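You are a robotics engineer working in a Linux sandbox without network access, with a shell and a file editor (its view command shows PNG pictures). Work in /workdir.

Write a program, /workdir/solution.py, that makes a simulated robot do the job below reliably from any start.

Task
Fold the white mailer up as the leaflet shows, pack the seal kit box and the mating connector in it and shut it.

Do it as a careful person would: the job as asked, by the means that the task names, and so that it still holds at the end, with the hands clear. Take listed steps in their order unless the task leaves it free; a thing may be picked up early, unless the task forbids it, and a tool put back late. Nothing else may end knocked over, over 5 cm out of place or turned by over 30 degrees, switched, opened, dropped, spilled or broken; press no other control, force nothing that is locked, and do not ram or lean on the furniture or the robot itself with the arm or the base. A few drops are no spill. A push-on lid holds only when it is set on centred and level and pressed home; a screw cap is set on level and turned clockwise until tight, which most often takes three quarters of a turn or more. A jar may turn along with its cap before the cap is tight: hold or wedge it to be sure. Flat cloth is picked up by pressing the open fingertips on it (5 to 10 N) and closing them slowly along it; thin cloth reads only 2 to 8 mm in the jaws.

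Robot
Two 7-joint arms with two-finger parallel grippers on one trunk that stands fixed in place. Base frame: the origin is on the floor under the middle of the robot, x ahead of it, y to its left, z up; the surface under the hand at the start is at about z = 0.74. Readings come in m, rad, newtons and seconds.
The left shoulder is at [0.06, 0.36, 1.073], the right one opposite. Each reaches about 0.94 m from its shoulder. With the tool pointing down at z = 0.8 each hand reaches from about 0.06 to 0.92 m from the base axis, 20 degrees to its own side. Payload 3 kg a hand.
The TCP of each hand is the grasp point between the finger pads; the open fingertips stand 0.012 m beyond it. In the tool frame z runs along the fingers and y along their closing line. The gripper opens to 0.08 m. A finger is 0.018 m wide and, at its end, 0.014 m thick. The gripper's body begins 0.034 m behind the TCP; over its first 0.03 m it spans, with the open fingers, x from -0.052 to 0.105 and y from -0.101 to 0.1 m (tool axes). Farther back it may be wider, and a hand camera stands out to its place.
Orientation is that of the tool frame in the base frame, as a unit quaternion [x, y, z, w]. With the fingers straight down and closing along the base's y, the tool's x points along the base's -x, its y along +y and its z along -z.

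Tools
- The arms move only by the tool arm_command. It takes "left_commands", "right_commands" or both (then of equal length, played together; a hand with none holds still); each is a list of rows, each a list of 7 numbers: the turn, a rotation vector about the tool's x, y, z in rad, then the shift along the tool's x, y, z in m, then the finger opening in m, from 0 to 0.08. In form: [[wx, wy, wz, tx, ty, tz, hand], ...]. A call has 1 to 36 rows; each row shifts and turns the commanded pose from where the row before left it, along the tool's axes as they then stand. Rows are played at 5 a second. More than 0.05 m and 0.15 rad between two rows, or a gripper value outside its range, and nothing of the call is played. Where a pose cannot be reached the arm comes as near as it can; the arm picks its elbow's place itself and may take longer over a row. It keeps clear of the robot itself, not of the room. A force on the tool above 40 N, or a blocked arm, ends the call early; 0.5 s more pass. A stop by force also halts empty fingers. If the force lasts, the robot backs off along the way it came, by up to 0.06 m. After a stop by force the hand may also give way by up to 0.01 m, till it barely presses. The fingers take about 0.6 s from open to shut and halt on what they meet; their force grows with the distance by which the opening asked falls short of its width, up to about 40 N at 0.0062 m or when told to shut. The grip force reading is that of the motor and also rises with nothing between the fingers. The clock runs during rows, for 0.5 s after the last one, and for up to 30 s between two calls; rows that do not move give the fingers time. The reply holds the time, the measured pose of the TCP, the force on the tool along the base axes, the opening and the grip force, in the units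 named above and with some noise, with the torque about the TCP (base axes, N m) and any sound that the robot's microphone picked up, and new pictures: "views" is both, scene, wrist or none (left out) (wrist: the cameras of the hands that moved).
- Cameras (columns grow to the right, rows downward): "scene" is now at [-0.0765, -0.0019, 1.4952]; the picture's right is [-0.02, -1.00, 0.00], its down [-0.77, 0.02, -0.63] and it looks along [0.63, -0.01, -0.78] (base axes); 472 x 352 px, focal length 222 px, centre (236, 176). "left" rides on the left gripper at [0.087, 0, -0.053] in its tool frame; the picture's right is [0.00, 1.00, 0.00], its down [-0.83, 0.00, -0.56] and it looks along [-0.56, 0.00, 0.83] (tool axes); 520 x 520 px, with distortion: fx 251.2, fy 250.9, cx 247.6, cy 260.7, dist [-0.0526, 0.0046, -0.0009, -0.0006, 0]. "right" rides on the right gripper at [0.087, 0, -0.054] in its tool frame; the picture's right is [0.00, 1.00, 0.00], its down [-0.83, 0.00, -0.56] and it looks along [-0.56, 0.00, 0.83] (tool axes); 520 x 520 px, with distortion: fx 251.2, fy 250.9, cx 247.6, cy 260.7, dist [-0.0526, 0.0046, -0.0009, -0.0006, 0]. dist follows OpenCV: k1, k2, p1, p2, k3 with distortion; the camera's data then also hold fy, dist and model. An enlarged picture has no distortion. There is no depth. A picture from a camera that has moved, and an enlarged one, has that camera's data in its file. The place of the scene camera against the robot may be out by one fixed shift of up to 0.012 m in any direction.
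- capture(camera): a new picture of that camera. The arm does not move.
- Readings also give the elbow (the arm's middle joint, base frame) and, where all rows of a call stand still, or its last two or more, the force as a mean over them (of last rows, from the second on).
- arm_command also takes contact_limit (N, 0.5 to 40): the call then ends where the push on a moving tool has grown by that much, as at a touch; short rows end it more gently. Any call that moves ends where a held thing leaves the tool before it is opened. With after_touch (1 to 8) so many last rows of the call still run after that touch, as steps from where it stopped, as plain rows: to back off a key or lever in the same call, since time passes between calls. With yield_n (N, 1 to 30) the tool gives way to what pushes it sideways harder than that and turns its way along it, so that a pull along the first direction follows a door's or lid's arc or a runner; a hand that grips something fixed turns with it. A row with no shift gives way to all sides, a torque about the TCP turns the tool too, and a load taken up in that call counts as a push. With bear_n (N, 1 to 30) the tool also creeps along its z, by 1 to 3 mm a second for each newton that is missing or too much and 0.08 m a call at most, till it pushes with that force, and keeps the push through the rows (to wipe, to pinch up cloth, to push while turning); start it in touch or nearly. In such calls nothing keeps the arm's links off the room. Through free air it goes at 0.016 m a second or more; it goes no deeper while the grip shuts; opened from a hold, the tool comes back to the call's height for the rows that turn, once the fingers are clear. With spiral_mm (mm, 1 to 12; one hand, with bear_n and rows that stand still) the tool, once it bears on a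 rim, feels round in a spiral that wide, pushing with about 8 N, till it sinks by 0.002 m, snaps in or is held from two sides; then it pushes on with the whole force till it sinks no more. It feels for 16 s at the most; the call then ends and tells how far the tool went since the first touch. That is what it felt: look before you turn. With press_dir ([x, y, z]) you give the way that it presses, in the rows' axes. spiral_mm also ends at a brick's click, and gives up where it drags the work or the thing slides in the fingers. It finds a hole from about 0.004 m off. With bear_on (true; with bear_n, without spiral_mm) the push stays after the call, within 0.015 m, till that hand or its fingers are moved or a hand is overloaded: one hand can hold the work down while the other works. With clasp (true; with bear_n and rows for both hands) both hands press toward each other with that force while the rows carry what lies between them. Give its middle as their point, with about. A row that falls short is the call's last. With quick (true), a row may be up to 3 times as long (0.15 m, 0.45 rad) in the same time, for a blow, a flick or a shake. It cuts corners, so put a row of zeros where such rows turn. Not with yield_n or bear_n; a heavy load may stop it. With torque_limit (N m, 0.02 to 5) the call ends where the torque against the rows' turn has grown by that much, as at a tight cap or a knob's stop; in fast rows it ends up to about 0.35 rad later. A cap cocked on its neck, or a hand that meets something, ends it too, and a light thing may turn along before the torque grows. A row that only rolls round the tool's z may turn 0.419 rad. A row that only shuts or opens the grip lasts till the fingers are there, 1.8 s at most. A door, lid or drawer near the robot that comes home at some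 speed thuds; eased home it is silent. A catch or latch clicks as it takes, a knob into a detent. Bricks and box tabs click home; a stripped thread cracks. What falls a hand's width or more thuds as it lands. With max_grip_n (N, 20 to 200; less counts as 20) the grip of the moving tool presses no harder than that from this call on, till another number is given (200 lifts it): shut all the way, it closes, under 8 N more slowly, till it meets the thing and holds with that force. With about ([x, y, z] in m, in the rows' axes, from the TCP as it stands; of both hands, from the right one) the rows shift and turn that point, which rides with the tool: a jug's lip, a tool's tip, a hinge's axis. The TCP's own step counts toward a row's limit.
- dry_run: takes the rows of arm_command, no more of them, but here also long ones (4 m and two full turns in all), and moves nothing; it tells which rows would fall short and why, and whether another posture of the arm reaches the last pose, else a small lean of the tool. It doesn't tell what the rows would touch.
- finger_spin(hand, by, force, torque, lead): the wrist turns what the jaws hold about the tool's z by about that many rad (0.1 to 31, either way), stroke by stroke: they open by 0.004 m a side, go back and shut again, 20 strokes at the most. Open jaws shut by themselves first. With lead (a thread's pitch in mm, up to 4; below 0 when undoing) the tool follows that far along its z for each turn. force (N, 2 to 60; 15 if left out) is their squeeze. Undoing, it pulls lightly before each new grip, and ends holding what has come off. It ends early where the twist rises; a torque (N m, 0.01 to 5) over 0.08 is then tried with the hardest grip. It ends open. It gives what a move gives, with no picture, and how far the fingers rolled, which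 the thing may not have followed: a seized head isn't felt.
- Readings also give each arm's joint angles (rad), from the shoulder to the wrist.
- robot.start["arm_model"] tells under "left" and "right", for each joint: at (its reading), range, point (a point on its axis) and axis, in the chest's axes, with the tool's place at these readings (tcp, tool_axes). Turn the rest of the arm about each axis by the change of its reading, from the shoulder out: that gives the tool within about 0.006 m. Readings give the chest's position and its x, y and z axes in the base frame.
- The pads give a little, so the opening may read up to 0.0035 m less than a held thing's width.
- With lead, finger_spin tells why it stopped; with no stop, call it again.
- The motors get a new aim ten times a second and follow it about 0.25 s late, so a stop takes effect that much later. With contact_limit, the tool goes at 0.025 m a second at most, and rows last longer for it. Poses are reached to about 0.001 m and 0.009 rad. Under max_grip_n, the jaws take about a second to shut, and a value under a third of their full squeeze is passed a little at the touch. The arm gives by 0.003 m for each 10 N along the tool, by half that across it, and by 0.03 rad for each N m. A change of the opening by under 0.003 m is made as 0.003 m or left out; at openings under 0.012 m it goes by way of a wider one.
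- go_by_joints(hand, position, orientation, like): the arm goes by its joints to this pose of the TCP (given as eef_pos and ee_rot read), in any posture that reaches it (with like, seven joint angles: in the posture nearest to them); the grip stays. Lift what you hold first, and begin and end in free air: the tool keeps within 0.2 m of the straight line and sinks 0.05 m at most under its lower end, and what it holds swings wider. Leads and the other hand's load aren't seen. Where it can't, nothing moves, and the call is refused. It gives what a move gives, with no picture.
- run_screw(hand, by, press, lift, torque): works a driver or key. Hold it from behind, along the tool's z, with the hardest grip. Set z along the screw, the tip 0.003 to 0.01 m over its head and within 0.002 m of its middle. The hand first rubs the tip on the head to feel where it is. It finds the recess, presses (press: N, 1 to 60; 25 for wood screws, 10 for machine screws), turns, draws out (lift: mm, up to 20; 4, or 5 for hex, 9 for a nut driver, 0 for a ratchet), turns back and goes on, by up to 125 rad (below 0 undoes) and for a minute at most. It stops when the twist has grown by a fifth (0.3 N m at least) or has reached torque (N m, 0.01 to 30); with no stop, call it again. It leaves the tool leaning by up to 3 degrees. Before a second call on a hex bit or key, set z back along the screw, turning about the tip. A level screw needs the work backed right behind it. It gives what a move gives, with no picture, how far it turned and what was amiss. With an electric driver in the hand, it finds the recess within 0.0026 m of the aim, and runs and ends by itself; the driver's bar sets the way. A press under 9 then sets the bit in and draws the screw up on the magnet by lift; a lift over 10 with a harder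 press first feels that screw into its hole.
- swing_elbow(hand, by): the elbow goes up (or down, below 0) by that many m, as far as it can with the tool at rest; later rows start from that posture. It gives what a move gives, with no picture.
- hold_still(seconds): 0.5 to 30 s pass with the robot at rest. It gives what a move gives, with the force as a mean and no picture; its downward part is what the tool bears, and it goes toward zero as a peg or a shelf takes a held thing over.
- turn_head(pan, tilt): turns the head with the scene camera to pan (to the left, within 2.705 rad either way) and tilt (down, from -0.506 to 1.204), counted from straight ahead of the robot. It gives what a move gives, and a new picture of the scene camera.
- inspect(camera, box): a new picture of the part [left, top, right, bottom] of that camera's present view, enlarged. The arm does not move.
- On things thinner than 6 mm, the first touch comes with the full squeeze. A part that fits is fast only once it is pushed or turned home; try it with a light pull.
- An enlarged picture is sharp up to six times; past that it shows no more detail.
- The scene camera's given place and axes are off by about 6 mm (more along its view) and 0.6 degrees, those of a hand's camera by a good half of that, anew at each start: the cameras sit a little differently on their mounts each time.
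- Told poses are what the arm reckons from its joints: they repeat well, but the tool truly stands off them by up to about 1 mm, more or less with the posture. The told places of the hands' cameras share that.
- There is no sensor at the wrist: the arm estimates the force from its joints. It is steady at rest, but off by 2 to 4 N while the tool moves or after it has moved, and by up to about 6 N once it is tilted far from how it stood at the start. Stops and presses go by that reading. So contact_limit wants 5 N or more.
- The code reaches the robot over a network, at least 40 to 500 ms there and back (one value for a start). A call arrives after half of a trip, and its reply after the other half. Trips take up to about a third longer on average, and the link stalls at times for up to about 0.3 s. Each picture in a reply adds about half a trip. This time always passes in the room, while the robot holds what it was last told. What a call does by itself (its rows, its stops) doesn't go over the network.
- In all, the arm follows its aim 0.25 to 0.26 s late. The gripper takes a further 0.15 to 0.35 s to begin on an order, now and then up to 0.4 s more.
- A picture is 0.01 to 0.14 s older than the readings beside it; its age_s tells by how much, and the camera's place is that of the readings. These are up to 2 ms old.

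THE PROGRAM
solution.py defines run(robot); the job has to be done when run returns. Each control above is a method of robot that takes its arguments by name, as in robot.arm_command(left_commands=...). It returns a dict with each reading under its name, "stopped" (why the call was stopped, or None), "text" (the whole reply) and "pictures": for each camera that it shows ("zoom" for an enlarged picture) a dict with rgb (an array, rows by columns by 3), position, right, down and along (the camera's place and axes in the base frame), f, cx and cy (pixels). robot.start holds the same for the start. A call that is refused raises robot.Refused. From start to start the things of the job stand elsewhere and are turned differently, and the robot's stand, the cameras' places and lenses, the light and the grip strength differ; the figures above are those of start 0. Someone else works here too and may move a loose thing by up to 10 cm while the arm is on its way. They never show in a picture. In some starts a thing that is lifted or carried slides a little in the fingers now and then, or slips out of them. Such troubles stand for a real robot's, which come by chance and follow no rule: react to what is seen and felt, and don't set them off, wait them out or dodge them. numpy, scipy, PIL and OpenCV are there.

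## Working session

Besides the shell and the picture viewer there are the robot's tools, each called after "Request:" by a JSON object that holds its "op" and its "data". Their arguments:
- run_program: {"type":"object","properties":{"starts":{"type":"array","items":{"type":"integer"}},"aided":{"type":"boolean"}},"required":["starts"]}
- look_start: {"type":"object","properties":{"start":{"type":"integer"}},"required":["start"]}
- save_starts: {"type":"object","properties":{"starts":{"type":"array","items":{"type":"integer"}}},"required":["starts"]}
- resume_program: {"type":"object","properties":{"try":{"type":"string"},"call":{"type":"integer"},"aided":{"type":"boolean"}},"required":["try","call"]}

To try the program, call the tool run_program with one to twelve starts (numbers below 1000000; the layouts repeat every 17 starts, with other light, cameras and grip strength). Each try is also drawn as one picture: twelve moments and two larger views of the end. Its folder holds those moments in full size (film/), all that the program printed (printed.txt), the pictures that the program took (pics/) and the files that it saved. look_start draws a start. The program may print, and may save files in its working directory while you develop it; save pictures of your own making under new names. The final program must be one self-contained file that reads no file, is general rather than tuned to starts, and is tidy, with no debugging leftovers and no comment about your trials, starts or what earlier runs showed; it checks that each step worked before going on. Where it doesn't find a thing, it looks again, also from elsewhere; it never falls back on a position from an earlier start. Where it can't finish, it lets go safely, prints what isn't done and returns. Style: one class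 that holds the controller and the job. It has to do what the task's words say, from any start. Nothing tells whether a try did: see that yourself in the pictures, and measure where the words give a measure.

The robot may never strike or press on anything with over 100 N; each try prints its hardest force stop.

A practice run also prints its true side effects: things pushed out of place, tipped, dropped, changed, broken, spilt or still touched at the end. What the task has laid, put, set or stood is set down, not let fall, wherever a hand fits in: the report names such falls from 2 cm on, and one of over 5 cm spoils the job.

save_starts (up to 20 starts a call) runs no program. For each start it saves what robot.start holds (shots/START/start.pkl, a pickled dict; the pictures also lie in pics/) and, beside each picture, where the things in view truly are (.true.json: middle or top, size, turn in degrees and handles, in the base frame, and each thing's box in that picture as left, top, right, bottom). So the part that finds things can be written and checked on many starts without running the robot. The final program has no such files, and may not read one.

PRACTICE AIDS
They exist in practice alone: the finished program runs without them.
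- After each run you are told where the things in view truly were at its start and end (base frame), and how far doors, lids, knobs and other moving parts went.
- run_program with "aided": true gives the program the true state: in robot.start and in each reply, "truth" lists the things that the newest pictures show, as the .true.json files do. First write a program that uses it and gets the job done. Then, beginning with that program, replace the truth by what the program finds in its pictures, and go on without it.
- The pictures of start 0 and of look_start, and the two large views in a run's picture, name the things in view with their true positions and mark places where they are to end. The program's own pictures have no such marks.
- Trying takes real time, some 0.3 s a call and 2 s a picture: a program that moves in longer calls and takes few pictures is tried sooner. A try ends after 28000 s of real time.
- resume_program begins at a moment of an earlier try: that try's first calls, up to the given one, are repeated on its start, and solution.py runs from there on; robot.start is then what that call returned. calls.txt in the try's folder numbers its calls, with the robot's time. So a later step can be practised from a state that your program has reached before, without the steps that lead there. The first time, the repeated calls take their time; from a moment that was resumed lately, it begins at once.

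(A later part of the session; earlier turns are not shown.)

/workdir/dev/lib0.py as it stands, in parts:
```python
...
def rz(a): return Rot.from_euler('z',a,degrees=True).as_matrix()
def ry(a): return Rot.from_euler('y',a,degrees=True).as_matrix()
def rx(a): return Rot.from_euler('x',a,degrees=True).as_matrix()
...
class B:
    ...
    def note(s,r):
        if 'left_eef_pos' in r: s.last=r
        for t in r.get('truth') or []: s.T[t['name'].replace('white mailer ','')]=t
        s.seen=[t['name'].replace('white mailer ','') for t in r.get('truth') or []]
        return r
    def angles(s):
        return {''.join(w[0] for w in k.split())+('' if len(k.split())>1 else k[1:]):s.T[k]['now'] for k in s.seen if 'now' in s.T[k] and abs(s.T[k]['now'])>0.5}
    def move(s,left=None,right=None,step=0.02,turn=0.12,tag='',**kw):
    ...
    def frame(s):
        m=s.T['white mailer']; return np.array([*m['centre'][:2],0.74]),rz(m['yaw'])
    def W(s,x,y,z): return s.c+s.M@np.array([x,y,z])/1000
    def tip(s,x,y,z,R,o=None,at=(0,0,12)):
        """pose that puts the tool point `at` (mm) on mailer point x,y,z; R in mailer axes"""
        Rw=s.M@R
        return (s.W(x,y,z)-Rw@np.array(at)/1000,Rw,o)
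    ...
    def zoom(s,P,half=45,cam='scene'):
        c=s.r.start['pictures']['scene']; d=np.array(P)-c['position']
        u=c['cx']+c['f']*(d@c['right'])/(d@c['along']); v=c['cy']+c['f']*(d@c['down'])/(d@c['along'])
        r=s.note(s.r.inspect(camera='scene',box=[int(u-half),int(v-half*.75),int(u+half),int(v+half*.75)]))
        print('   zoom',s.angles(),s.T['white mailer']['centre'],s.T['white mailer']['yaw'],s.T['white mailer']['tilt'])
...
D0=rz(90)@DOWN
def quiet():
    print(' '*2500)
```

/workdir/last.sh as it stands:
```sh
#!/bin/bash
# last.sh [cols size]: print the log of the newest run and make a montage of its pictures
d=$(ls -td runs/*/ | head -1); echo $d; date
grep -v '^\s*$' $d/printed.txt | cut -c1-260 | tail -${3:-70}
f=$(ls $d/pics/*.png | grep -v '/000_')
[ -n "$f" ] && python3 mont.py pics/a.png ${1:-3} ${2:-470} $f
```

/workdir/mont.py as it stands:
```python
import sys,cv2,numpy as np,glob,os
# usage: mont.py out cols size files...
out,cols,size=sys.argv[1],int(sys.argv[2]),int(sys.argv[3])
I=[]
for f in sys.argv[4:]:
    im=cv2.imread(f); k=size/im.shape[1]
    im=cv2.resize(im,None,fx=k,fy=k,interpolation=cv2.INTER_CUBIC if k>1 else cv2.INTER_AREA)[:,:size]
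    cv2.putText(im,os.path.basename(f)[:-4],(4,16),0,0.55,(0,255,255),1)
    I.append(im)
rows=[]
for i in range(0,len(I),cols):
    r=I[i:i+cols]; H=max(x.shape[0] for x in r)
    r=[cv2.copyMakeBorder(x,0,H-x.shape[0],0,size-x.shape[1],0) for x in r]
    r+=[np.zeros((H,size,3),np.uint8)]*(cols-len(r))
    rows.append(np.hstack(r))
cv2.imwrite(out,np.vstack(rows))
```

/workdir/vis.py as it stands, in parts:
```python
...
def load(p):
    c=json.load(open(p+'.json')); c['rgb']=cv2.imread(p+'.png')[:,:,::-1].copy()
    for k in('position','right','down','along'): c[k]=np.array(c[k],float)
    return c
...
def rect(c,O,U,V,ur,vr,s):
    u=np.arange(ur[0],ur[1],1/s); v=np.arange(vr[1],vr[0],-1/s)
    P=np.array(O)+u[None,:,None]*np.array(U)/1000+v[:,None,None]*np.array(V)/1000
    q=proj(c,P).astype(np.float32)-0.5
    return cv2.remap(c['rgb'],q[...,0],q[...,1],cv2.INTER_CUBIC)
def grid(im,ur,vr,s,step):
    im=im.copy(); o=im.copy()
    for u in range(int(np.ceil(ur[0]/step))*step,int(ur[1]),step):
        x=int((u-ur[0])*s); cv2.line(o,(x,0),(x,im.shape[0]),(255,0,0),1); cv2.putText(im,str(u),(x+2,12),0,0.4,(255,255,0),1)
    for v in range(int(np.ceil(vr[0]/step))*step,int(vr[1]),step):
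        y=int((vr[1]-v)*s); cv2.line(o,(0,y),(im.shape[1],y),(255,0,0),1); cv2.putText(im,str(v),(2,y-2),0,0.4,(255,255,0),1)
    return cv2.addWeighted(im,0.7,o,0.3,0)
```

```bash
cd /workdir; ./last.sh
```

```text
runs/006_start15/
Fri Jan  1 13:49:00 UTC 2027
[3.4] above l: p=[-120.    -0.   100.3] e=[-0.  -0.   0.3] er=0.3 F=[1.4 0.1 0.7] r: p=[  29.4 -134.6  100.4] e=[-0.6  0.3  0.4] er=0.4 F=[ 1.  -0.8  0.3] {} 
[5.1] low l: p=[-75.1  -0.   14.4] e=[-0.1 -0.  -0.6] er=0.1 F=[0.5 1.5 1.2] r: p=[  29.5 -134.5    8. ] e=[-0.5  0.5  0. ] er=0.1 F=[ 1.4 -0.4 -1.4] {} 
[7.2] press l: p=[-74.9   0.5   7.3] e=[0.1 0.5 8.3] er=0.2 F=[-2.4 -4.5 21.2] {} 
   zoom {} [0.589, -0.096, 0.741] -84.0 0
[8.8] z1 r: p=[  30.  -131.6    0.4] e=[ 0.  -0.7  0.4] er=0.1 F=[ 0.8 -1.7 -0.4] {} 
[10.9] lift r: p=[  30.6 -114.1   20.5] e=[ 0.6 -0.1 -0.1] er=0.1 F=[-0.4 -1.5 -0.1] {'fw': 1.0} 
   zoom {'fw': 1.0} [0.594, -0.095, 0.741] -83.0 0
[12.6] a30 r: p=[  30.1 -111.    28.1] e=[ 0.1 -0.4  0.6] er=0.1 F=[0.7 0.  0.2] {'fw': 1.0} 
[14.3] a45 r: p=[  30.2 -101.7   39.1] e=[0.2 0.2 0.2] er=0.1 F=[ 1.1 -0.4 -0.3] {'fw': 1.0} 
[16.1] a60 r: p=[ 30.2 -90.7  48.5] e=[ 0.2 -0.3  0.9] er=0.1 F=[ 1.1 -1.4 -1. ] {'fw': 1.0} 
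[18.0] a75 r: p=[ 30.1 -77.1  52.9] e=[ 0.1  0.1 -0.2] er=0.1 F=[ 0.1 -0.4 -0.4] {'fw': 1.0} 
[19.7] a90 r: p=[ 29.6 -63.3  55.2] e=[-0.4 -0.3  0.2] er=0.1 F=[ 0.  -0.9 -1.5] {'fw': 1.0} 
   zoom {'fw': 1.0} [0.594, -0.095, 0.741] -83.0 0
[24.1] rel r: p=[  29.9 -135.5   59.4] e=[-0.1 -0.6 -0.6] er=0.1 F=[-0.1 -0.9 -0.5] {'fw': 1.0} 
   zoom {'fw': 1.0} [0.593, -0.095, 0.741] -83.0 0
```

```bash
cd /workdir; cat > dev/e2.py <<'EOF'
def run(robot):
    b=B(robot)
    b.c,b.M=b.frame()
    RL=ry(-35)@rz(-90)@D0   # leaning to the left, camera outwards
    RR=rx(3)@rz(90)@D0
    sy=np.sign(RR[1,1]); print(RR)
    at=(0,-sy*40,12)
    b.move(left=[b.tip(-120,0,100,RL,0.07)],right=[b.tip(30,-125,100,RR,0.08,at)],step=0.04,tag='above')
    b.move(left=[b.tip(-75,0,15,RL)],right=[b.tip(30,-125,8,RR,None,at)],step=0.02,tag='low')
    b.move(left=[b.tip(-75,0,-1,RL)]*4,step=0.004,tag=f'press')
    b.zoom(b.W(0,0,30))
    b.move(right=[b.tip(30,-123,0.5,RR,None,at)]*3,tag=f'z1',views='wrist')
    b.zoom(b.W(0,0,30))
    def arc(a,r,dz=0.5):
        t=np.radians(a); return b.tip(30,-54-r*np.cos(t),dz+r*np.sin(t),RR,None,at)
    for r in (64,62,60,58):
        b.move(right=[arc(0,r)]*3,step=0.01,tag=f'r{r}')
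    for a in (1,2,3,4,6,9,14,20):
        b.move(right=[arc(a,58)]*2,step=0.005,tag=f'a{a}')
        print(b.T['white mailer']['centre'],b.T['white mailer']['tilt'])
    robot.capture(camera='right')
    b.zoom(b.W(0,0,30))
    quiet()
EOF
cat dev/lib0.py dev/e2.py > solution.py
```

```text
(no output)
```

Request:
{"op": "run_program", "data": {"starts": [15], "aided": true}}

```text
start 15: the program ran to its end; ended at 24 s after 20 calls; force stops 0; side effects: spares box is still touched; spares box left inner is still touched; picture: runs/007_start15/film.png
truly, at the start (base frame, m): white mailer middle [0.589, -0.096, 0.741], turned -84.0 degrees; seal kit box middle [0.46, 0.204, 0.749], turned 83.0 degrees; white mailer inside top [0.593, -0.095, 0.743], turned -84.0 degrees; mating connector middle [0.658, -0.402, 0.75], turned 49.0 degrees; white mailer right front ear middle [0.516, -0.213, 0.741], turned to -0.0 degrees (shut 90.0, open 0.0); white mailer right inner wall middle [0.609, -0.287, 0.741], turned to 0.0 degrees (shut 90.0, open 0.0); white mailer left inner wall middle [0.568, 0.095, 0.741], turned to 0.0 degrees (shut 90.0, open 0.0); white mailer right wall top middle [0.606, -0.252, 0.741], turned to 0.0 degrees (shut 90.0, open 0.0); white mailer left wall top middle [0.572, 0.06, 0.741], turned to 0.0 degrees (shut 90.0, open 0.0); white mailer right outer wall middle [0.602, -0.216, 0.741], turned to -0.0 degrees (shut 90.0, open 0.0); white mailer left outer wall middle [0.576, 0.025, 0.741], turned to -0.0 degrees (shut 90.0, open 0.0); white mailer left front ear middle [0.492, 0.003, 0.741], turned to -0.0 degrees (shut 90.0, open 0.0); white mailer front wall middle [0.503, -0.105, 0.741], turned to 0.0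 degrees (shut 90.0, open 0.0); white mailer left back ear middle [0.662, 0.022, 0.741], turned to 0.0 degrees (shut 90.0, open 0.0); white mailer right back ear middle [0.685, -0.195, 0.741], turned to 0.0 degrees (shut 90.0, open 0.0); white mailer left lid wing middle [0.748, 0.023, 0.741], turned to 0.0 degrees (shut 90.0, open 0.0)
truly, at the end (base frame, m): white mailer middle [0.593, -0.095, 0.741], turned -83.0 degrees; seal kit box middle [0.46, 0.204, 0.749], turned 83.0 degrees; white mailer inside top [0.597, -0.094, 0.743], turned -83.0 degrees; mating connector middle [0.658, -0.402, 0.75], turned 49.0 degrees; white mailer left outer wall middle [0.578, 0.025, 0.742], turned to 0.0 degrees (shut 90.0, open 0.0); white mailer front wall middle [0.507, -0.106, 0.742], turned to 0.0 degrees (shut 90.0, open 0.0); white mailer left wall top middle [0.574, 0.061, 0.741], turned to -0.0 degrees (shut 90.0, open 0.0); white mailer right front ear middle [0.522, -0.213, 0.742], turned to 0.0 degrees (shut 90.0, open 0.0); white mailer left front ear middle [0.495, 0.003, 0.742], turned to 0.0 degrees (shut 90.0, open 0.0); white mailer left back ear middle [0.664, 0.024, 0.742], turned to 0.3 degrees (shut 90.0, open 0.0); white mailer left inner wall middle [0.569, 0.096, 0.741], turned to 0.0 degrees (shut 90.0, open 0.0); white mailer back wall middle [0.679, -0.084, 0.742], turned to 0.0 degrees (shut 90.0, open 0.0); white mailer right outer wall middle [0.608, -0.215, 0.742], turned to 0.0 degrees (shut 90.0, open 0.0); white mailer right wall top middle [0.612, -0.251, 0.742], turned to -0.0 degrees (shut 90.0, open 0.0); white mailer left lid wing middle [0.751, 0.026, 0.742], turned to 0.2 degrees (shut 90.0, open 0.0); white mailer right back ear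 middle [0.691, -0.192, 0.742], turned to 0.0 degrees (shut 90.0, open 0.0)
truly, parts that move: white mailer right front ear turns from 90 (shut) to 0 (open) degrees: -0 at the start, -0 to -0 on the way, 0 at the end; white mailer right inner wall turns from 90 (shut) to 0 (open) degrees: 0 at the start, 0 to 0 on the way, -0 at the end; white mailer left inner wall turns from 90 (shut) to 0 (open) degrees: 0 at the start, 0 to 0 on the way, 0 at the end; white mailer right wall top turns from 90 (shut) to 0 (open) degrees: 0 at the start, 0 to 0 on the way, -0 at the end; white mailer left wall top turns from 90 (shut) to 0 (open) degrees: 0 at the start, 0 to 0 on the way, -0 at the end; white mailer right outer wall turns from 90 (shut) to 0 (open) degrees: -0 at the start, -0 to -0 on the way, 0 at the end; white mailer left outer wall turns from 90 (shut) to 0 (open) degrees: -0 at the start, -0 to -0 on the way, 0 at the end; white mailer left front ear turns from 90 (shut) to 0 (open) degrees: -0 at the start, -0 to -0 on the way, 0 at the end
```

```bash
cd /workdir; ./last.sh
```

```text
runs/007_start15/
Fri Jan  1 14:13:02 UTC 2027
[[ 1.     -0.      0.    ]
 [-0.     -0.9986  0.0523]
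 [-0.     -0.0523 -0.9986]]
[3.5] above l: p=[-119.6    0.3  100.6] e=[0.4 0.3 0.6] er=0.1 F=[1.3 0.5 0.3] r: p=[ 29.9 -84.9 101.9] e=[-0.1  0.2 -0.2] er=0.2 F=[ 1.4 -0.4 -0.2] {} 
[5.2] low l: p=[-74.8  -0.4  15.2] e=[ 0.2 -0.4  0.2] er=0.2 F=[0.5 1.2 0.9] r: p=[ 29.8 -85.9   9.9] e=[-0.2 -0.8 -0.2] er=0.2 F=[ 0.5 -0.8 -0.8] {} 
[7.3] press l: p=[-74.9  -0.    7.3] e=[ 0.1 -0.1  8.3] er=0.1 F=[-2.5 -4.7 21.6] {} 
   zoom {} [0.589, -0.096, 0.741] -84.0 0
[8.8] z1 r: p=[ 29.5 -83.3   3. ] e=[-0.5 -0.3  0.4] er=0.2 F=[ 1.2 -1.   0.1] {} 
   zoom {} [0.589, -0.096, 0.741] -84.0 0
[10.5] r64 r: p=[ 29.9 -79.    2.9] e=[-0.1 -0.9  0.3] er=0.3 F=[ 0.6 -1.2  1. ] {} 
[11.8] r62 r: p=[ 29.9 -78.2   2.6] e=[-0.1 -2.1  0. ] er=0.4 F=[ 1.5 -5.1  0.6] {} 
[13.0] r60 r: p=[ 30.3 -76.4   2.7] e=[ 0.3 -2.2  0.1] er=0.6 F=[ 2.2 -7.   1.6] {} 
[14.4] r58 r: p=[ 30.6 -75.6   2.4] e=[ 0.6 -3.4 -0.2] er=0.8 F=[ 3.5 -8.4  2.8] {} 
[15.5] a1 r: p=[ 31.  -75.1   2.7] e=[ 1.  -3.  -0.9] er=0.6 F=[ 2.1 -6.2  0.5] {} 
[0.592, -0.095, 0.741] 0
[16.6] a2 r: p=[ 30.8 -74.5   3.8] e=[ 0.7 -2.4 -0.8] er=0.5 F=[ 1.7 -6.5 -0.5] {'fw': 0.7} 
[0.592, -0.095, 0.741] 0
[17.6] a3 r: p=[ 30.7 -74.3   4.1] e=[ 0.6 -2.2 -1.5] er=0.5 F=[ 3.6 -5.8 -1.3] {'fw': 1.3} 
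[0.593, -0.095, 0.741] 0
[18.8] a4 r: p=[ 30.7 -74.3   5.2] e=[ 0.6 -2.3 -1.4] er=0.4 F=[ 1.8 -4.9 -1.1] {'fw': 2.1} 
[0.593, -0.095, 0.741] 0
[19.9] a6 r: p=[ 30.3 -74.1   7.2] e=[ 0.3 -2.3 -1.4] er=0.5 F=[ 2.9 -4.4 -0.9] {'fw': 3.6} 
[0.593, -0.095, 0.742] 0
[20.9] a9 r: p=[ 30.6 -73.7  10.4] e=[ 0.6 -2.3 -1.3] er=0.4 F=[ 0.8 -3.3 -1.3] {'fw': 6.6} 
[0.593, -0.095, 0.742] 0
[22.2] a14 r: p=[ 30.4 -70.2  16.7] e=[0.4 0.2 0.1] er=0.1 F=[ 0.8 -0.3 -0.9] {} 
[0.593, -0.095, 0.741] 0
[23.5] a20 r: p=[ 29.7 -69.   22.6] e=[-0.3 -0.4  0.2] er=0.1 F=[-0.1 -0.6 -1.2] {} 
[0.593, -0.095, 0.741] 0
   zoom {} [0.593, -0.095, 0.741] -83.0 0
```

```bash
cd /workdir; cat > dev/e2.py <<'EOF'
def run(robot):
    b=B(robot)
    b.c,b.M=b.frame()
    RL=ry(-35)@rz(-90)@D0   # leaning to the left, camera outwards
    RR=rx(3)@rz(90)@D0
    sy=np.sign(RR[1,1])
    at=(0,-sy*40,12)
    X=20
    b.move(left=[b.tip(-120,0,100,RL,0.07)],right=[b.tip(X,-125,100,RR,0.08,at)],step=0.04,tag='above')
    b.move(left=[b.tip(-65,0,15,RL)],right=[b.tip(X,-125,8,RR,None,at)],step=0.02,tag='low')
    b.move(left=[b.tip(-65,0,-4,RL)]*4,step=0.004,tag=f'press')
    b.move(right=[b.tip(X,-123,0.3,RR,None,at)]*3,tag=f'z1')
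    b.zoom(b.W(0,0,30))
    def arc(a,r,dz=0.3):
        t=np.radians(a); return b.tip(X,-54-r*np.cos(t),dz+r*np.sin(t),RR,None,at)
    b.move(right=[arc(0,62),arc(0,60),arc(2,58.5),arc(5,57),arc(9,55.5),arc(14,54),arc(20,53),arc(26,52),arc(33,51)],step=0.01,tag='lift')
    print(b.T['white mailer']['centre'],b.T['white mailer']['tilt'])
    for a in (45,60,75):
        b.move(right=[arc(a,50)]*2,step=0.005,tag=f'a{a}')
        print(b.T['white mailer']['centre'],b.T['white mailer']['tilt'])
    robot.capture(camera='right')
    b.zoom(b.W(0,0,30))
    quiet()
EOF
cat dev/lib0.py dev/e2.py > solution.py
```

```text
(no output)
```

Request:
{"op": "run_program", "data": {"starts": [15], "aided": true}}

```text
start 15: the program ran to its end; ended at 17 s after 11 calls; force stops 0; side effects: spares box is still touched; spares box left inner is still touched; picture: runs/008_start15/film.png
truly, at the start (base frame, m): white mailer middle [0.589, -0.096, 0.741], turned -84.0 degrees; seal kit box middle [0.46, 0.204, 0.749], turned 83.0 degrees; white mailer inside top [0.593, -0.095, 0.743], turned -84.0 degrees; mating connector middle [0.658, -0.402, 0.75], turned 49.0 degrees; white mailer right front ear middle [0.516, -0.213, 0.741], turned to -0.0 degrees (shut 90.0, open 0.0); white mailer right inner wall middle [0.609, -0.287, 0.741], turned to 0.0 degrees (shut 90.0, open 0.0); white mailer left inner wall middle [0.568, 0.095, 0.741], turned to 0.0 degrees (shut 90.0, open 0.0); white mailer right wall top middle [0.606, -0.252, 0.741], turned to 0.0 degrees (shut 90.0, open 0.0); white mailer left wall top middle [0.572, 0.06, 0.741], turned to 0.0 degrees (shut 90.0, open 0.0); white mailer right outer wall middle [0.602, -0.216,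 0.741], turned to -0.0 degrees (shut 90.0, open 0.0); white mailer left outer wall middle [0.576, 0.025, 0.741], turned to -0.0 degrees (shut 90.0, open 0.0); white mailer left front ear middle [0.492, 0.003, 0.741], turned to -0.0 degrees (shut 90.0, open 0.0); white mailer front wall middle [0.503, -0.105, 0.741], turned to 0.0 degrees (shut 90.0, open 0.0); white mailer left back ear middle [0.662, 0.022, 0.741], turned to 0.0 degrees (shut 90.0, open 0.0); white mailer right back ear middle [0.685, -0.195, 0.741], turned to 0.0 degrees (shut 90.0, open 0.0); white mailer left lid wing middle [0.748, 0.023, 0.741], turned to 0.0 degrees (shut 90.0, open 0.0)
truly, at the end (base frame, m): white mailer middle [0.595, -0.094, 0.741], turned -82.0 degrees; seal kit box middle [0.46, 0.204, 0.749], turned 83.0 degrees; white mailer inside top [0.599, -0.093, 0.743], turned -82.0 degrees; mating connector middle [0.658, -0.402, 0.75], turned 49.0 degrees; white mailer left outer wall middle [0.578, 0.026, 0.742], turned to 0.0 degrees (shut 90.0, open 0.0); white mailer front wall middle [0.51, -0.106, 0.742], turned to 0.0 degrees (shut 90.0, open 0.0); white mailer left wall top middle [0.573, 0.062, 0.741], turned to -0.0 degrees (shut 90.0, open 0.0); white mailer left front ear middle [0.496, 0.002, 0.742], turned to 0.0 degrees (shut 90.0, open 0.0); white mailer left back ear middle [0.664, 0.026, 0.742], turned to 0.0 degrees (shut 90.0, open 0.0); white mailer back wall middle [0.681, -0.082, 0.742], turned to 0.0 degrees (shut 90.0, open 0.0); white mailer right front ear middle [0.526, -0.213, 0.742], turned to 0.0 degrees (shut 90.0, open 0.0); white mailer left inner wall middle [0.568, 0.096, 0.741], turned to 0.0 degrees (shut 90.0, open 0.0); white mailer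 right outer wall middle [0.612, -0.214, 0.742], turned to 0.0 degrees (shut 90.0, open 0.0); white mailer right wall top middle [0.617, -0.249, 0.742], turned to 0.0 degrees (shut 90.0, open 0.0); white mailer right back ear middle [0.695, -0.19, 0.742], turned to 0.0 degrees (shut 90.0, open 0.0); white mailer left lid wing middle [0.751, 0.03, 0.742], turned to 0.0 degrees (shut 90.0, open 0.0)
truly, parts that move: white mailer right front ear turns from 90 (shut) to 0 (open) degrees: -0 at the start, -0 to -0 on the way, 0 at the end; white mailer right inner wall turns from 90 (shut) to 0 (open) degrees: 0 at the start, 0 to 0 on the way, 0 at the end; white mailer left inner wall turns from 90 (shut) to 0 (open) degrees: 0 at the start, 0 to 0 on the way, 0 at the end; white mailer right wall top turns from 90 (shut) to 0 (open) degrees: 0 at the start, 0 to 0 on the way, 0 at the end; white mailer left wall top turns from 90 (shut) to 0 (open) degrees: 0 at the start, 0 to 0 on the way, -0 at the end; white mailer right outer wall turns from 90 (shut) to 0 (open) degrees: -0 at the start, -0 to -0 on the way, 0 at the end; white mailer left outer wall turns from 90 (shut) to 0 (open) degrees: -0 at the start, -0 to -0 on the way, 0 at the end; white mailer left front ear turns from 90 (shut) to 0 (open) degrees: -0 at the start, -0 to -0 on the way, 0 at the end
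```

```bash
cd /workdir; ./last.sh
```

```text
runs/008_start15/
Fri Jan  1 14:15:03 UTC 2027
[3.4] above l: p=[-119.5   -0.4  100.6] e=[ 0.4 -0.4  0.6] er=0.2 F=[ 1.2 -0.4  0.6] r: p=[ 19.3 -85.3 102.2] e=[-0.8 -0.2  0.1] er=0.4 F=[ 0.9 -0.7  0.3] {} 
[5.3] low l: p=[-64.4  -0.5  14.7] e=[ 0.5 -0.4 -0.3] er=0.1 F=[1.6 1.5 0.2] r: p=[ 20.4 -84.8  10.3] e=[0.4 0.3 0.2] er=0.3 F=[ 0.2 -0.6  0.7] {} 
[7.6] press l: p=[-64.3   0.3   8. ] e=[ 0.7  0.2 12. ] er=0.2 F=[-4.  -5.8 28.4] {} 
[8.9] z1 r: p=[ 20.  -83.2   2.9] e=[-0.  -0.1  0.5] er=0.3 F=[ 1.1 -0.9  0.1] {} 
   zoom {} [0.589, -0.096, 0.741] -84.0 0
[11.7] lift r: p=[ 19.6 -57.   30.9] e=[-0.3 -0.2  0.7] er=0.2 F=[ 1.  -0.8 -0.4] {} 
[0.596, -0.094, 0.741] 0
[13.1] a45 r: p=[ 19.9 -49.8  37.9] e=[-0.1 -0.4  0.2] er=0.2 F=[ 1.  -1.   0.8] {} 
[0.595, -0.094, 0.741] 0
[14.6] a60 r: p=[ 19.9 -39.2  46. ] e=[-0.1 -0.1  0.3] er=0.2 F=[ 1.1 -0.6 -0.8] {} 
[0.595, -0.094, 0.741] 0
[16.1] a75 r: p=[ 19.6 -27.4  51.7] e=[-0.3 -0.4  1. ] er=0.2 F=[ 1.  -1.  -1.2] {} 
[0.595, -0.094, 0.741] 0
   zoom {} [0.595, -0.094, 0.741] -82.0 0
```

```bash
cd /workdir; cat > t.py <<'EOF'
from vis import *
import pickle
ims=[]
for s in range(17):
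    c=pickle.load(open(f'shots/{s}/start.pkl','rb'))['pictures']['scene']
    ur=(-700,700);vr=(100,1150);k=0.27
    im=grid(rect(c,[0,0,0.74],[0,-1,0],[1,0,0],ur,vr,k),ur,vr,k,200)
    cv2.putText(im,str(s),(25,35),0,0.8,(0,255,255),2)
    ims.append(im)
ims+=[ims[0]*0]*3
cv2.imwrite('pics/a.png',np.vstack([np.hstack(ims[i*4:i*4+4]) for i in range(5)])[:,:,::-1])
EOF
python3 t.py
```

```text
(no output)
```

View /workdir/pics/a.png

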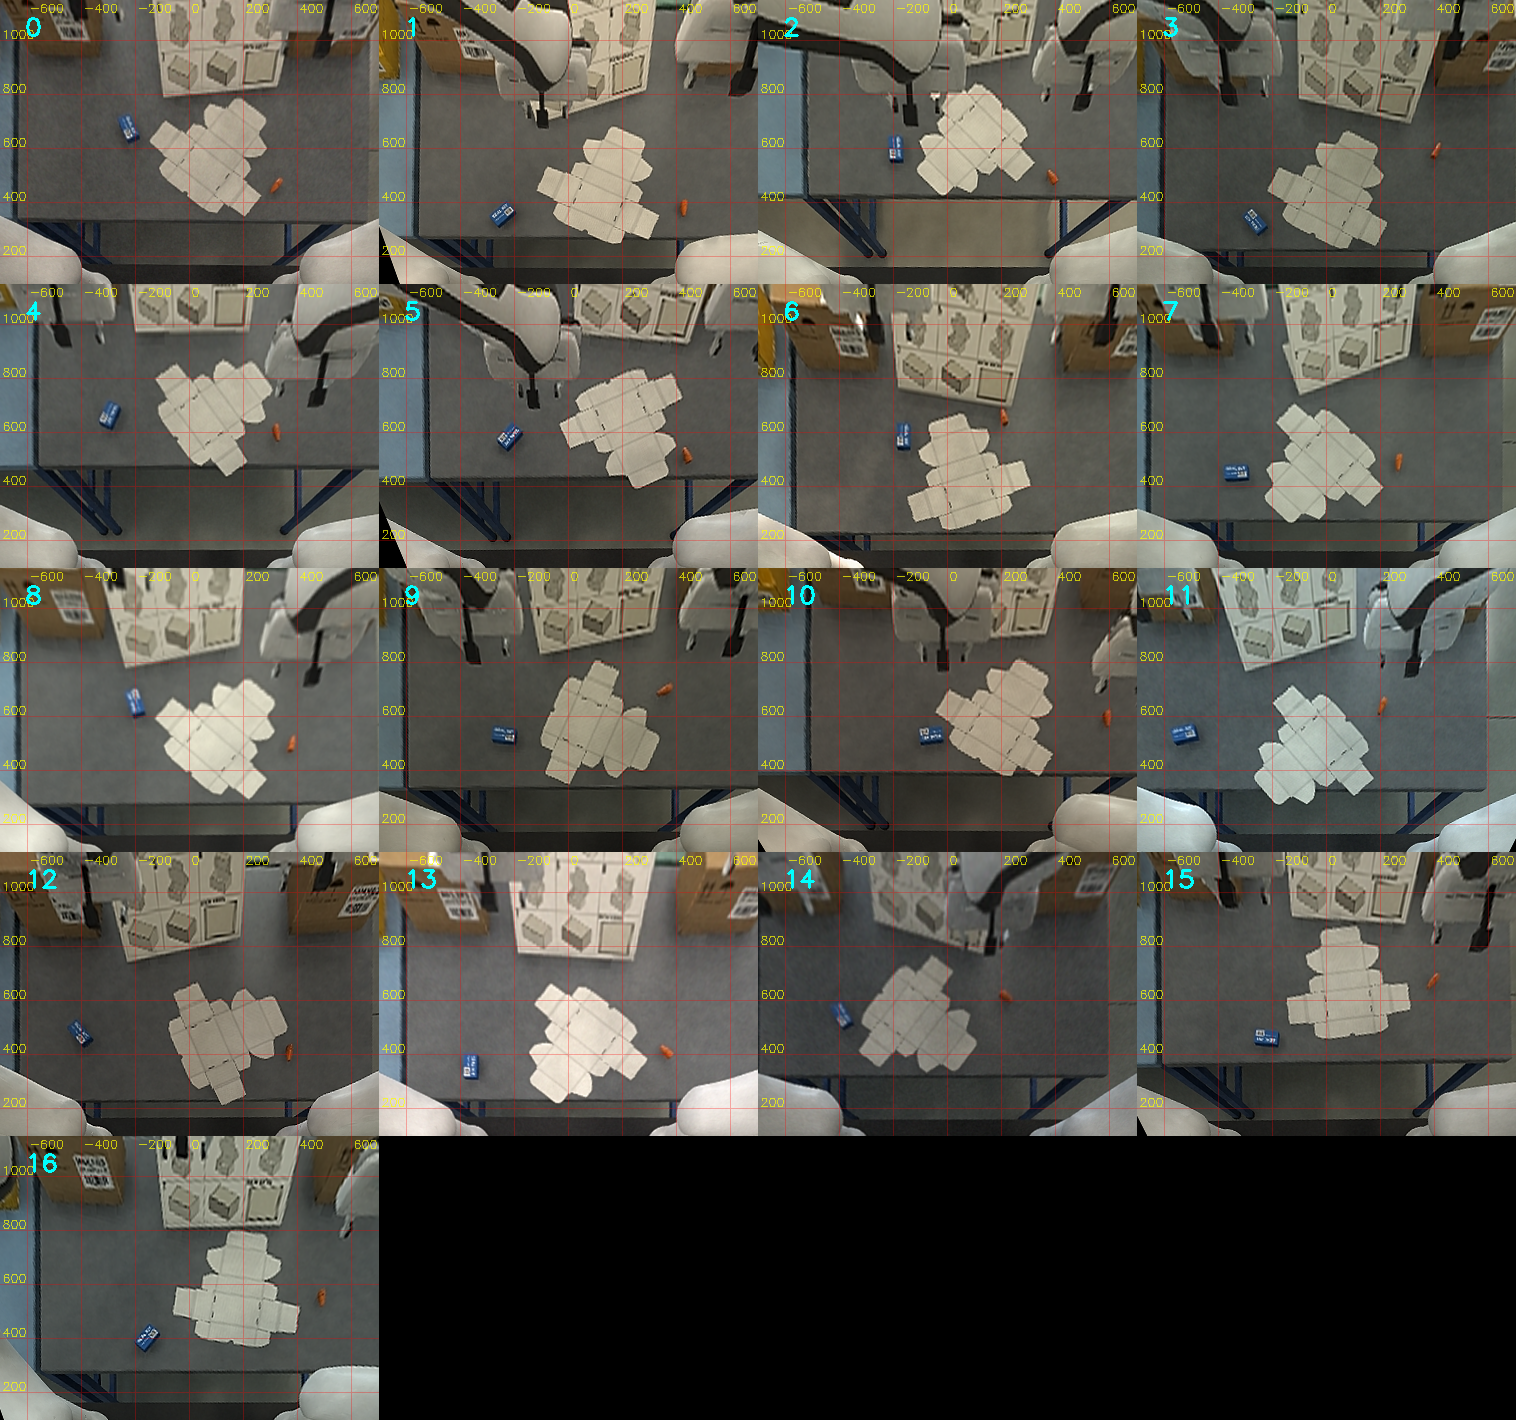

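```bash
cd /workdir; cat >> dev/lib0.py <<'EOF'
def turn_to(b,h,p,R,via):
    b.move(**{h:[(p,via),(p,R)]},step=0.04,turn=0.14,tag='turn')
EOF
cat > dev/e3.py <<'EOF'
def run(robot):
    b=B(robot)
    b.c,b.M=b.frame()
    RL=rz(180)@D0
    b.move(left=[b.tip(-60,35,150,rz(-90)@D0,0.07),b.tip(-10,35,60,RL)],step=0.04,turn=0.14,tag='above')
    b.move(left=[b.tip(-10,35,8,RL)],step=0.02,tag='low')
    b.move(left=[b.tip(-10,35,1,RL)]*3,step=0.004,tag=f'press')
    b.c=np.array([0.445,-0.096,0.74]); b.M=rz(-90)
    b.move(left=[b.tip(-10,35,1,RL)],step=0.015,tag=f'drag')
    b.zoom(b.W(0,0,30))
    b.move(left=[b.tip(-10,35,-3,RL)]*2,step=0.004,tag=f'press')
    b.c,_=b.frame()
    RR=rx(40)@D0
    print(RR)
    at=(-9,0,12)
    X=40
    def arc(a,r=52):
        t=np.radians(a); return b.tip(X,-54-r*np.cos(t)-2*np.sin(t),1.5+r*np.sin(t)-2*np.cos(t),RR,0,at)
    b.move(right=[b.tip(X,-140,100,RR,0,at),b.tip(X,-135,-16,RR,0,at)],step=0.03,tag='under')
    b.move(right=[b.tip(X,-108,-16,RR,0,at)],step=0.01,tag='under')
    b.zoom(b.W(0,0,30))
    prev=0
    for top in (30,60,90,110,130,150):
        b.move(right=[arc(a) for a in np.arange(max(0,prev-60),top+1,10)]+[arc(top)]*3,step=0.01,tag=f'to{top}')
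        if top in (90,130): b.zoom(b.W(0,0,30))
        b.move(right=[arc(a) for a in np.arange(top,max(-10,top-70)-1,-10)]+[arc(max(-10,top-70))]*2,step=0.02,tag=f'back')
        prev=top-10
        if top in (90,150):
            b.note(robot.hold_still(seconds=5)); print(b.angles())
    b.zoom(b.W(0,0,30))
    quiet()
EOF
cat dev/lib0.py dev/e3.py > solution.py
```

```text
(no output)
```

Request:
{"op": "run_program", "data": {"starts": [15], "aided": true}}

```text
start 15: the program ran to its end; ended at 60 s after 26 calls; force stops 0; side effects: spares box is still touched; picture: runs/009_start15/film.png
truly, at the start (base frame, m): white mailer middle [0.589, -0.096, 0.741], turned -84.0 degrees; seal kit box middle [0.46, 0.204, 0.749], turned 83.0 degrees; white mailer inside top [0.593, -0.095, 0.743], turned -84.0 degrees; mating connector middle [0.658, -0.402, 0.75], turned 49.0 degrees; white mailer right front ear middle [0.516, -0.213, 0.741], turned to -0.0 degrees (shut 90.0, open 0.0); white mailer right inner wall middle [0.609, -0.287, 0.741], turned to 0.0 degrees (shut 90.0, open 0.0); white mailer left inner wall middle [0.568, 0.095, 0.741], turned to 0.0 degrees (shut 90.0, open 0.0); white mailer right wall top middle [0.606, -0.252, 0.741], turned to 0.0 degrees (shut 90.0, open 0.0); white mailer left wall top middle [0.572, 0.06, 0.741], turned to 0.0 degrees (shut 90.0, open 0.0); white mailer right outer wall middle [0.602, -0.216, 0.741], turned to -0.0 degrees (shut 90.0, open 0.0); white mailer left outer wall middle [0.576, 0.025, 0.741], turned to -0.0 degrees (shut 90.0, open 0.0); white mailer left front ear middle [0.492, 0.003, 0.741], turned to -0.0 degrees (shut 90.0, open 0.0); white mailer front wall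 middle [0.503, -0.105, 0.741], turned to 0.0 degrees (shut 90.0, open 0.0); white mailer left back ear middle [0.662, 0.022, 0.741], turned to 0.0 degrees (shut 90.0, open 0.0); white mailer right back ear middle [0.685, -0.195, 0.741], turned to 0.0 degrees (shut 90.0, open 0.0); white mailer left lid wing middle [0.748, 0.023, 0.741], turned to 0.0 degrees (shut 90.0, open 0.0)
truly, at the end (base frame, m): white mailer middle [0.513, -0.1, 0.741], turned -83.0 degrees; seal kit box middle [0.46, 0.204, 0.749], turned 83.0 degrees; white mailer inside top [0.517, -0.099, 0.743], turned -83.0 degrees; mating connector middle [0.658, -0.402, 0.75], turned 49.0 degrees; white mailer front wall middle [0.427, -0.11, 0.742], turned to 0.0 degrees (shut 90.0, open 0.0); white mailer left front ear middle [0.415, -0.002, 0.742], turned to 0.0 degrees (shut 90.0, open 0.0); white mailer left outer wall middle [0.498, 0.02, 0.741], turned to 0.0 degrees (shut 90.0, open 0.0); white mailer back wall middle [0.599, -0.089, 0.741], turned to -0.0 degrees (shut 90.0, open 0.0); white mailer right front ear middle [0.442, -0.218, 0.742], turned to 0.0 degrees (shut 90.0, open 0.0); white mailer right outer wall middle [0.528, -0.22, 0.741], turned to -0.0 degrees (shut 90.0, open 0.0); white mailer left wall top middle [0.493, 0.056, 0.741], turned to 0.0 degrees (shut 90.0, open 0.0); white mailer left back ear middle [0.584, 0.019, 0.742], turned to 0.0 degrees (shut 90.0, open 0.0); white mailer right back ear middle [0.61, -0.197, 0.742], turned to 0.0 degrees (shut 90.0, open 0.0); white mailer right wall top middle [0.532, -0.255, 0.741], turned to 0.0 degrees (shut 90.0, open 0.0); white mailer left inner wall middle [0.489, 0.091, 0.742], turned to 0.0 degrees (shut 90.0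, open 0.0); white mailer lid middle [0.683, -0.078, 0.741], turned to 0.0 degrees (shut 90.0, open 0.0)
truly, parts that move: white mailer right front ear turns from 90 (shut) to 0 (open) degrees: -0 at the start, -0 to -0 on the way, 0 at the end; white mailer right inner wall turns from 90 (shut) to 0 (open) degrees: 0 at the start, 0 to 0 on the way, 0 at the end; white mailer left inner wall turns from 90 (shut) to 0 (open) degrees: 0 at the start, 0 to 0 on the way, 0 at the end; white mailer right wall top turns from 90 (shut) to 0 (open) degrees: 0 at the start, 0 to 0 on the way, 0 at the end; white mailer left wall top turns from 90 (shut) to 0 (open) degrees: 0 at the start, 0 to 0 on the way, 0 at the end; white mailer right outer wall turns from 90 (shut) to 0 (open) degrees: -0 at the start, -0 to -0 on the way, -0 at the end; white mailer left outer wall turns from 90 (shut) to 0 (open) degrees: -0 at the start, -0 to -0 on the way, 0 at the end; white mailer left front ear turns from 90 (shut) to 0 (open) degrees: -0 at the start, -0 to -0 on the way, 0 at the end
```

```bash
cd /workdir; ./last.sh
```

```text
runs/009_start15/
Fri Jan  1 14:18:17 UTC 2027
[5.2] above l: p=[-10.1  35.3  60.6] e=[-0.1  0.2  0.6] er=0.3 F=[0.5 1.1 0.3] {} 
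[6.5] low l: p=[-10.3  34.6   8.7] e=[-0.2 -0.4  0.7] er=0.2 F=[0.3 1.8 1.6] {} 
[8.0] press l: p=[-9.9 34.8  3.1] e=[ 0.1 -0.3  2.1] er=0.1 F=[-1.1 -0.2  6.2] {} 
[10.7] drag l: p=[-10.1  34.4   3.2] e=[-0.1 -0.6  2.2] er=0.1 F=[-0.2  1.4  6.4] {} 
   zoom {} [0.513, -0.099, 0.741] -83.0 0
[12.1] press l: p=[-10.1  34.3   3.1] e=[-0.1 -0.7  6.1] er=0.2 F=[-2.5  0.  15.2] {} 
[[-0.     -1.      0.    ]
 [-0.766   0.      0.6428]
 [-0.6428  0.     -0.766 ]]
[14.4] under r: p=[  92.3 -112.9  149.8] e=[ 52.3  31.  173. ] er=11.8 F=[ 1.  -0.2 -0.3] {} 
      ["right hand out of reach, approached as far as the arm can: row 8 (row 8: the arm would meet the robot's body; short by 0.028 m and 0.07 rad)"]
[15.3] under r: p=[  91.8 -107.9  149.1] e=[ 51.8   9.  172.3] er=11.8 F=[ 0.8  0.3 -1. ] {} 
      ['right hand out of reach, approached as far as the arm can: row 1 (row 1: the arm would meet the other arm; short by 0.005 m and 0.0 rad)']
   zoom {} [0.513, -0.099, 0.741] -83.0 0
[17.9] to30 r: p=[ 92.4 -92.1 188.4] e=[ 52.4  16.8 169.8] er=11.8 F=[ 0.8  0.7 -1.4] {} 
[20.0] back r: p=[  92.3 -103.8  154.6] e=[ 52.3  10.  171.3] er=11.8 F=[-0.7  0.8 -0.4] {} 
[22.7] to60 r: p=[ 93.  -69.8 203.8] e=[ 53.   20.8 165.5] er=11.8 F=[ 0.6 -0.2 -0.4] {} 
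[25.4] back r: p=[  93.2 -104.   154.8] e=[ 53.2   9.8 171.5] er=11.8 F=[-0.7 -0.7 -1.4] {} 
[27.6] to90 r: p=[ 92.  -68.9 203.5] e=[ 52.   -4.  157.2] er=11.8 F=[ 1.2  0.1 -2.1] {} 
      ['right hand out of reach, approached as far as the arm can: row 8 (row 8: the arm would meet the other arm; short by 0.008 m and 0.0 rad)']
   zoom {} [0.513, -0.099, 0.741] -83.0 0
[32.4] back r: p=[  92.4 -123.   178.8] e=[ 52.4 -10.5 168.6] er=11.8 F=[ 1.1 -0.2 -1.2] {} 
{}
[40.5] to110 r: p=[ 92.8 -68.4 203.7] e=[ 52.8 -21.4 159.8] er=11.8 F=[ 0.4 -0.4 -1.2] {} 
      ['right hand out of reach, approached as far as the arm can: row 9 (row 9: the arm would meet the other arm; short by 0.009 m and 0.0 rad)']
[43.2] back r: p=[  92.8 -128.1  198.7] e=[ 52.8 -24.1 172.5] er=11.8 F=[0.1 0.4 0.5] {} 
[45.8] to130 r: p=[ 92.4 -68.8 204.3] e=[ 52.4 -37.8 168.9] er=11.8 F=[ 0.7  1.6 -1.2] {} 
      ['right hand out of reach, approached as far as the arm can: row 9 (row 9: the arm would meet the other arm; short by 0.009 m and 0.0 rad)']
   zoom {} [0.513, -0.1, 0.741] -83.0 0
[48.7] back r: p=[  92.7 -126.2  219.4] e=[ 52.7 -35.6 181.1] er=11.8 F=[ 0.3 -0.7 -2.9] {} 
[51.2] to150 r: p=[ 92.4 -68.  203.6] e=[ 52.4 -49.1 181.6] er=11.8 F=[ 0.5  0.2 -0.8] {} 
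      ['right hand out of reach, approached as far as the arm can: row 9 (row 9: the arm would meet the other arm; short by 0.008 m and 0.0 rad)']
[53.9] back r: p=[  92.3 -117.2  237.3] e=[ 52.3 -43.3 192.1] er=11.8 F=[ 0.1  0.4 -0.9] {} 
{}
   zoom {} [0.513, -0.1, 0.741] -83.0 0
```

View /workdir/runs/009_start15/film.png

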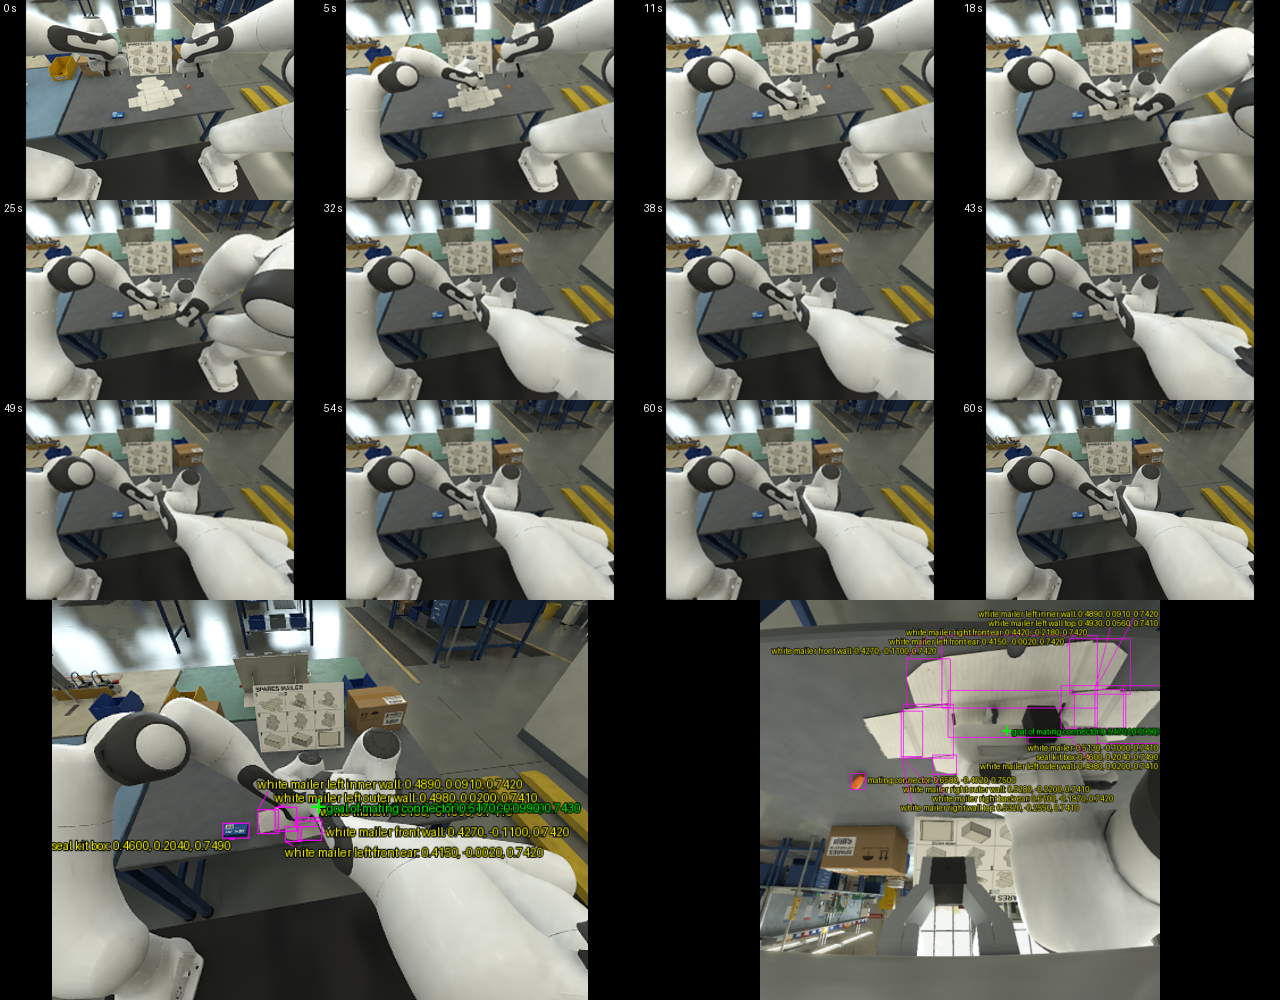

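```bash
cd /workdir; cat >> dev/lib0.py <<'EOF'
PIV={'back wall':(0,54),'front wall':(0,-54),'left outer wall':(-88.2,0),'right outer wall':(88.2,0)}
FLAT={'back wall':(0,86.6),'front wall':(0,-86.3),'left outer wall':(-121,0),'right outer wall':(121,0),'left inner wall':(-192,0),'right inner wall':(192,0),
 'lid':(0,171.6),'tuck flap':(0,252.8),'left wall top':(-156.9,0),'right wall top':(156.9,0),'left lid wing':(-101.2,171.4),'right lid wing':(101.2,171.4),'left back ear':(-109,85.2),'right back ear':(109,85.2)}
def fine(b,flat=()):
    A=[(0,0)];Q=[b.T['white mailer']['centre'][:2]]
    for k in b.seen:
        if k in PIV: A.append(PIV[k]); Q.append(b.T[k]['pivot'][:2])
        if k in flat: A.append(FLAT[k]); Q.append(b.T[k]['centre'][:2])
    A=np.array(A)/1000;Q=np.array(Q); a=A-A.mean(0); q=Q-Q.mean(0)
    th=np.degrees(np.arctan2((a[:,0]*q[:,1]-a[:,1]*q[:,0]).sum(),(a*q).sum()))
    if len(A)<4: th=b.T['white mailer']['yaw']
    M=rz(th); c=Q.mean(0)-M[:2,:2]@A.mean(0)
    return np.array([*c,0.74]),M
def where(b,flat=FLAT):
    c,M=fine(b,flat); d=b.M.T@(c-b.c)*1000; R=b.M.T@M
    return f'blank off {d[0]:.1f} {d[1]:.1f} {np.degrees(np.arctan2(R[1,0],R[0,0])):.2f}'
EOF
cat > dev/e4.py <<'EOF'
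def run(robot):
    b=B(robot)
    b.c,b.M=fine(b,FLAT)
    RH=rx(-45)@rz(180)@D0   # hold: leaning back, camera outwards
    RP=rx(3)@rz(90)@D0
    X=35
    at=(0,40,12)
    b.move(right=[b.tip(X,60,100,RH,0.06)],left=[b.tip(X,-125,100,RP,0.08,at)],step=0.04,tag='above')
    b.move(right=[b.tip(X,40,15,RH)],left=[b.tip(X,-125,8,RP,None,at)],step=0.02,tag='low')
    b.move(right=[b.tip(X,40,0,RH)]*3,step=0.004,tag=f'press')
    b.zoom(b.W(0,0,30),55)
    def trial(R,at,o,r0,z0,angs,feed=0.0):
        b.c,b.M=fine(b,FLAT)
        print('TRIAL',r0,z0)
        b.move(left=[b.tip(X,-124,15,R,o,at)],step=0.02,turn=0.14,tag='pre')
        b.move(left=[b.tip(X,-122,3,R,o,at)]+[b.tip(X,-122,z0,R,o,at)]*2,step=0.005,tag='down')
        def arc(a,r):
            t=np.radians(a); return b.tip(X,-54-r*np.cos(t),z0+r*np.sin(t),R,None,at)
        b.move(left=[arc(0,r0)]*3,step=0.003,tag='push'); print(where(b))
        for a in angs:
            b.move(left=[arc(a,r0-feed*a)],step=0.005,tag=f'a{a}')
            if a>5 and b.angles().get('fw',0)<a/3: break
        print(where(b))
    trial(RP,at,0.08,60,0.3,(2,4,6,8,10,12,14,17,20,25,30,40))
    b.move(left=[b.tip(X,-125,25,RP,None,at)],step=0.02,tag='off')
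    trial(RP,at,0.08,57,0.3,(2,4,6,8,10,12,14,17,20,25,30,40))
    b.move(left=[b.tip(X,-125,25,RP,None,at)],step=0.02,tag='off')
    trial(D0,(-9,0,12),0.0,58,0.0,(2,4,6,8,10,12,14,17,20,25,30,40))
    b.zoom(b.W(0,0,30),55)
    quiet()
EOF
cat dev/lib0.py dev/e4.py > solution.py
```

```text
(no output)
```

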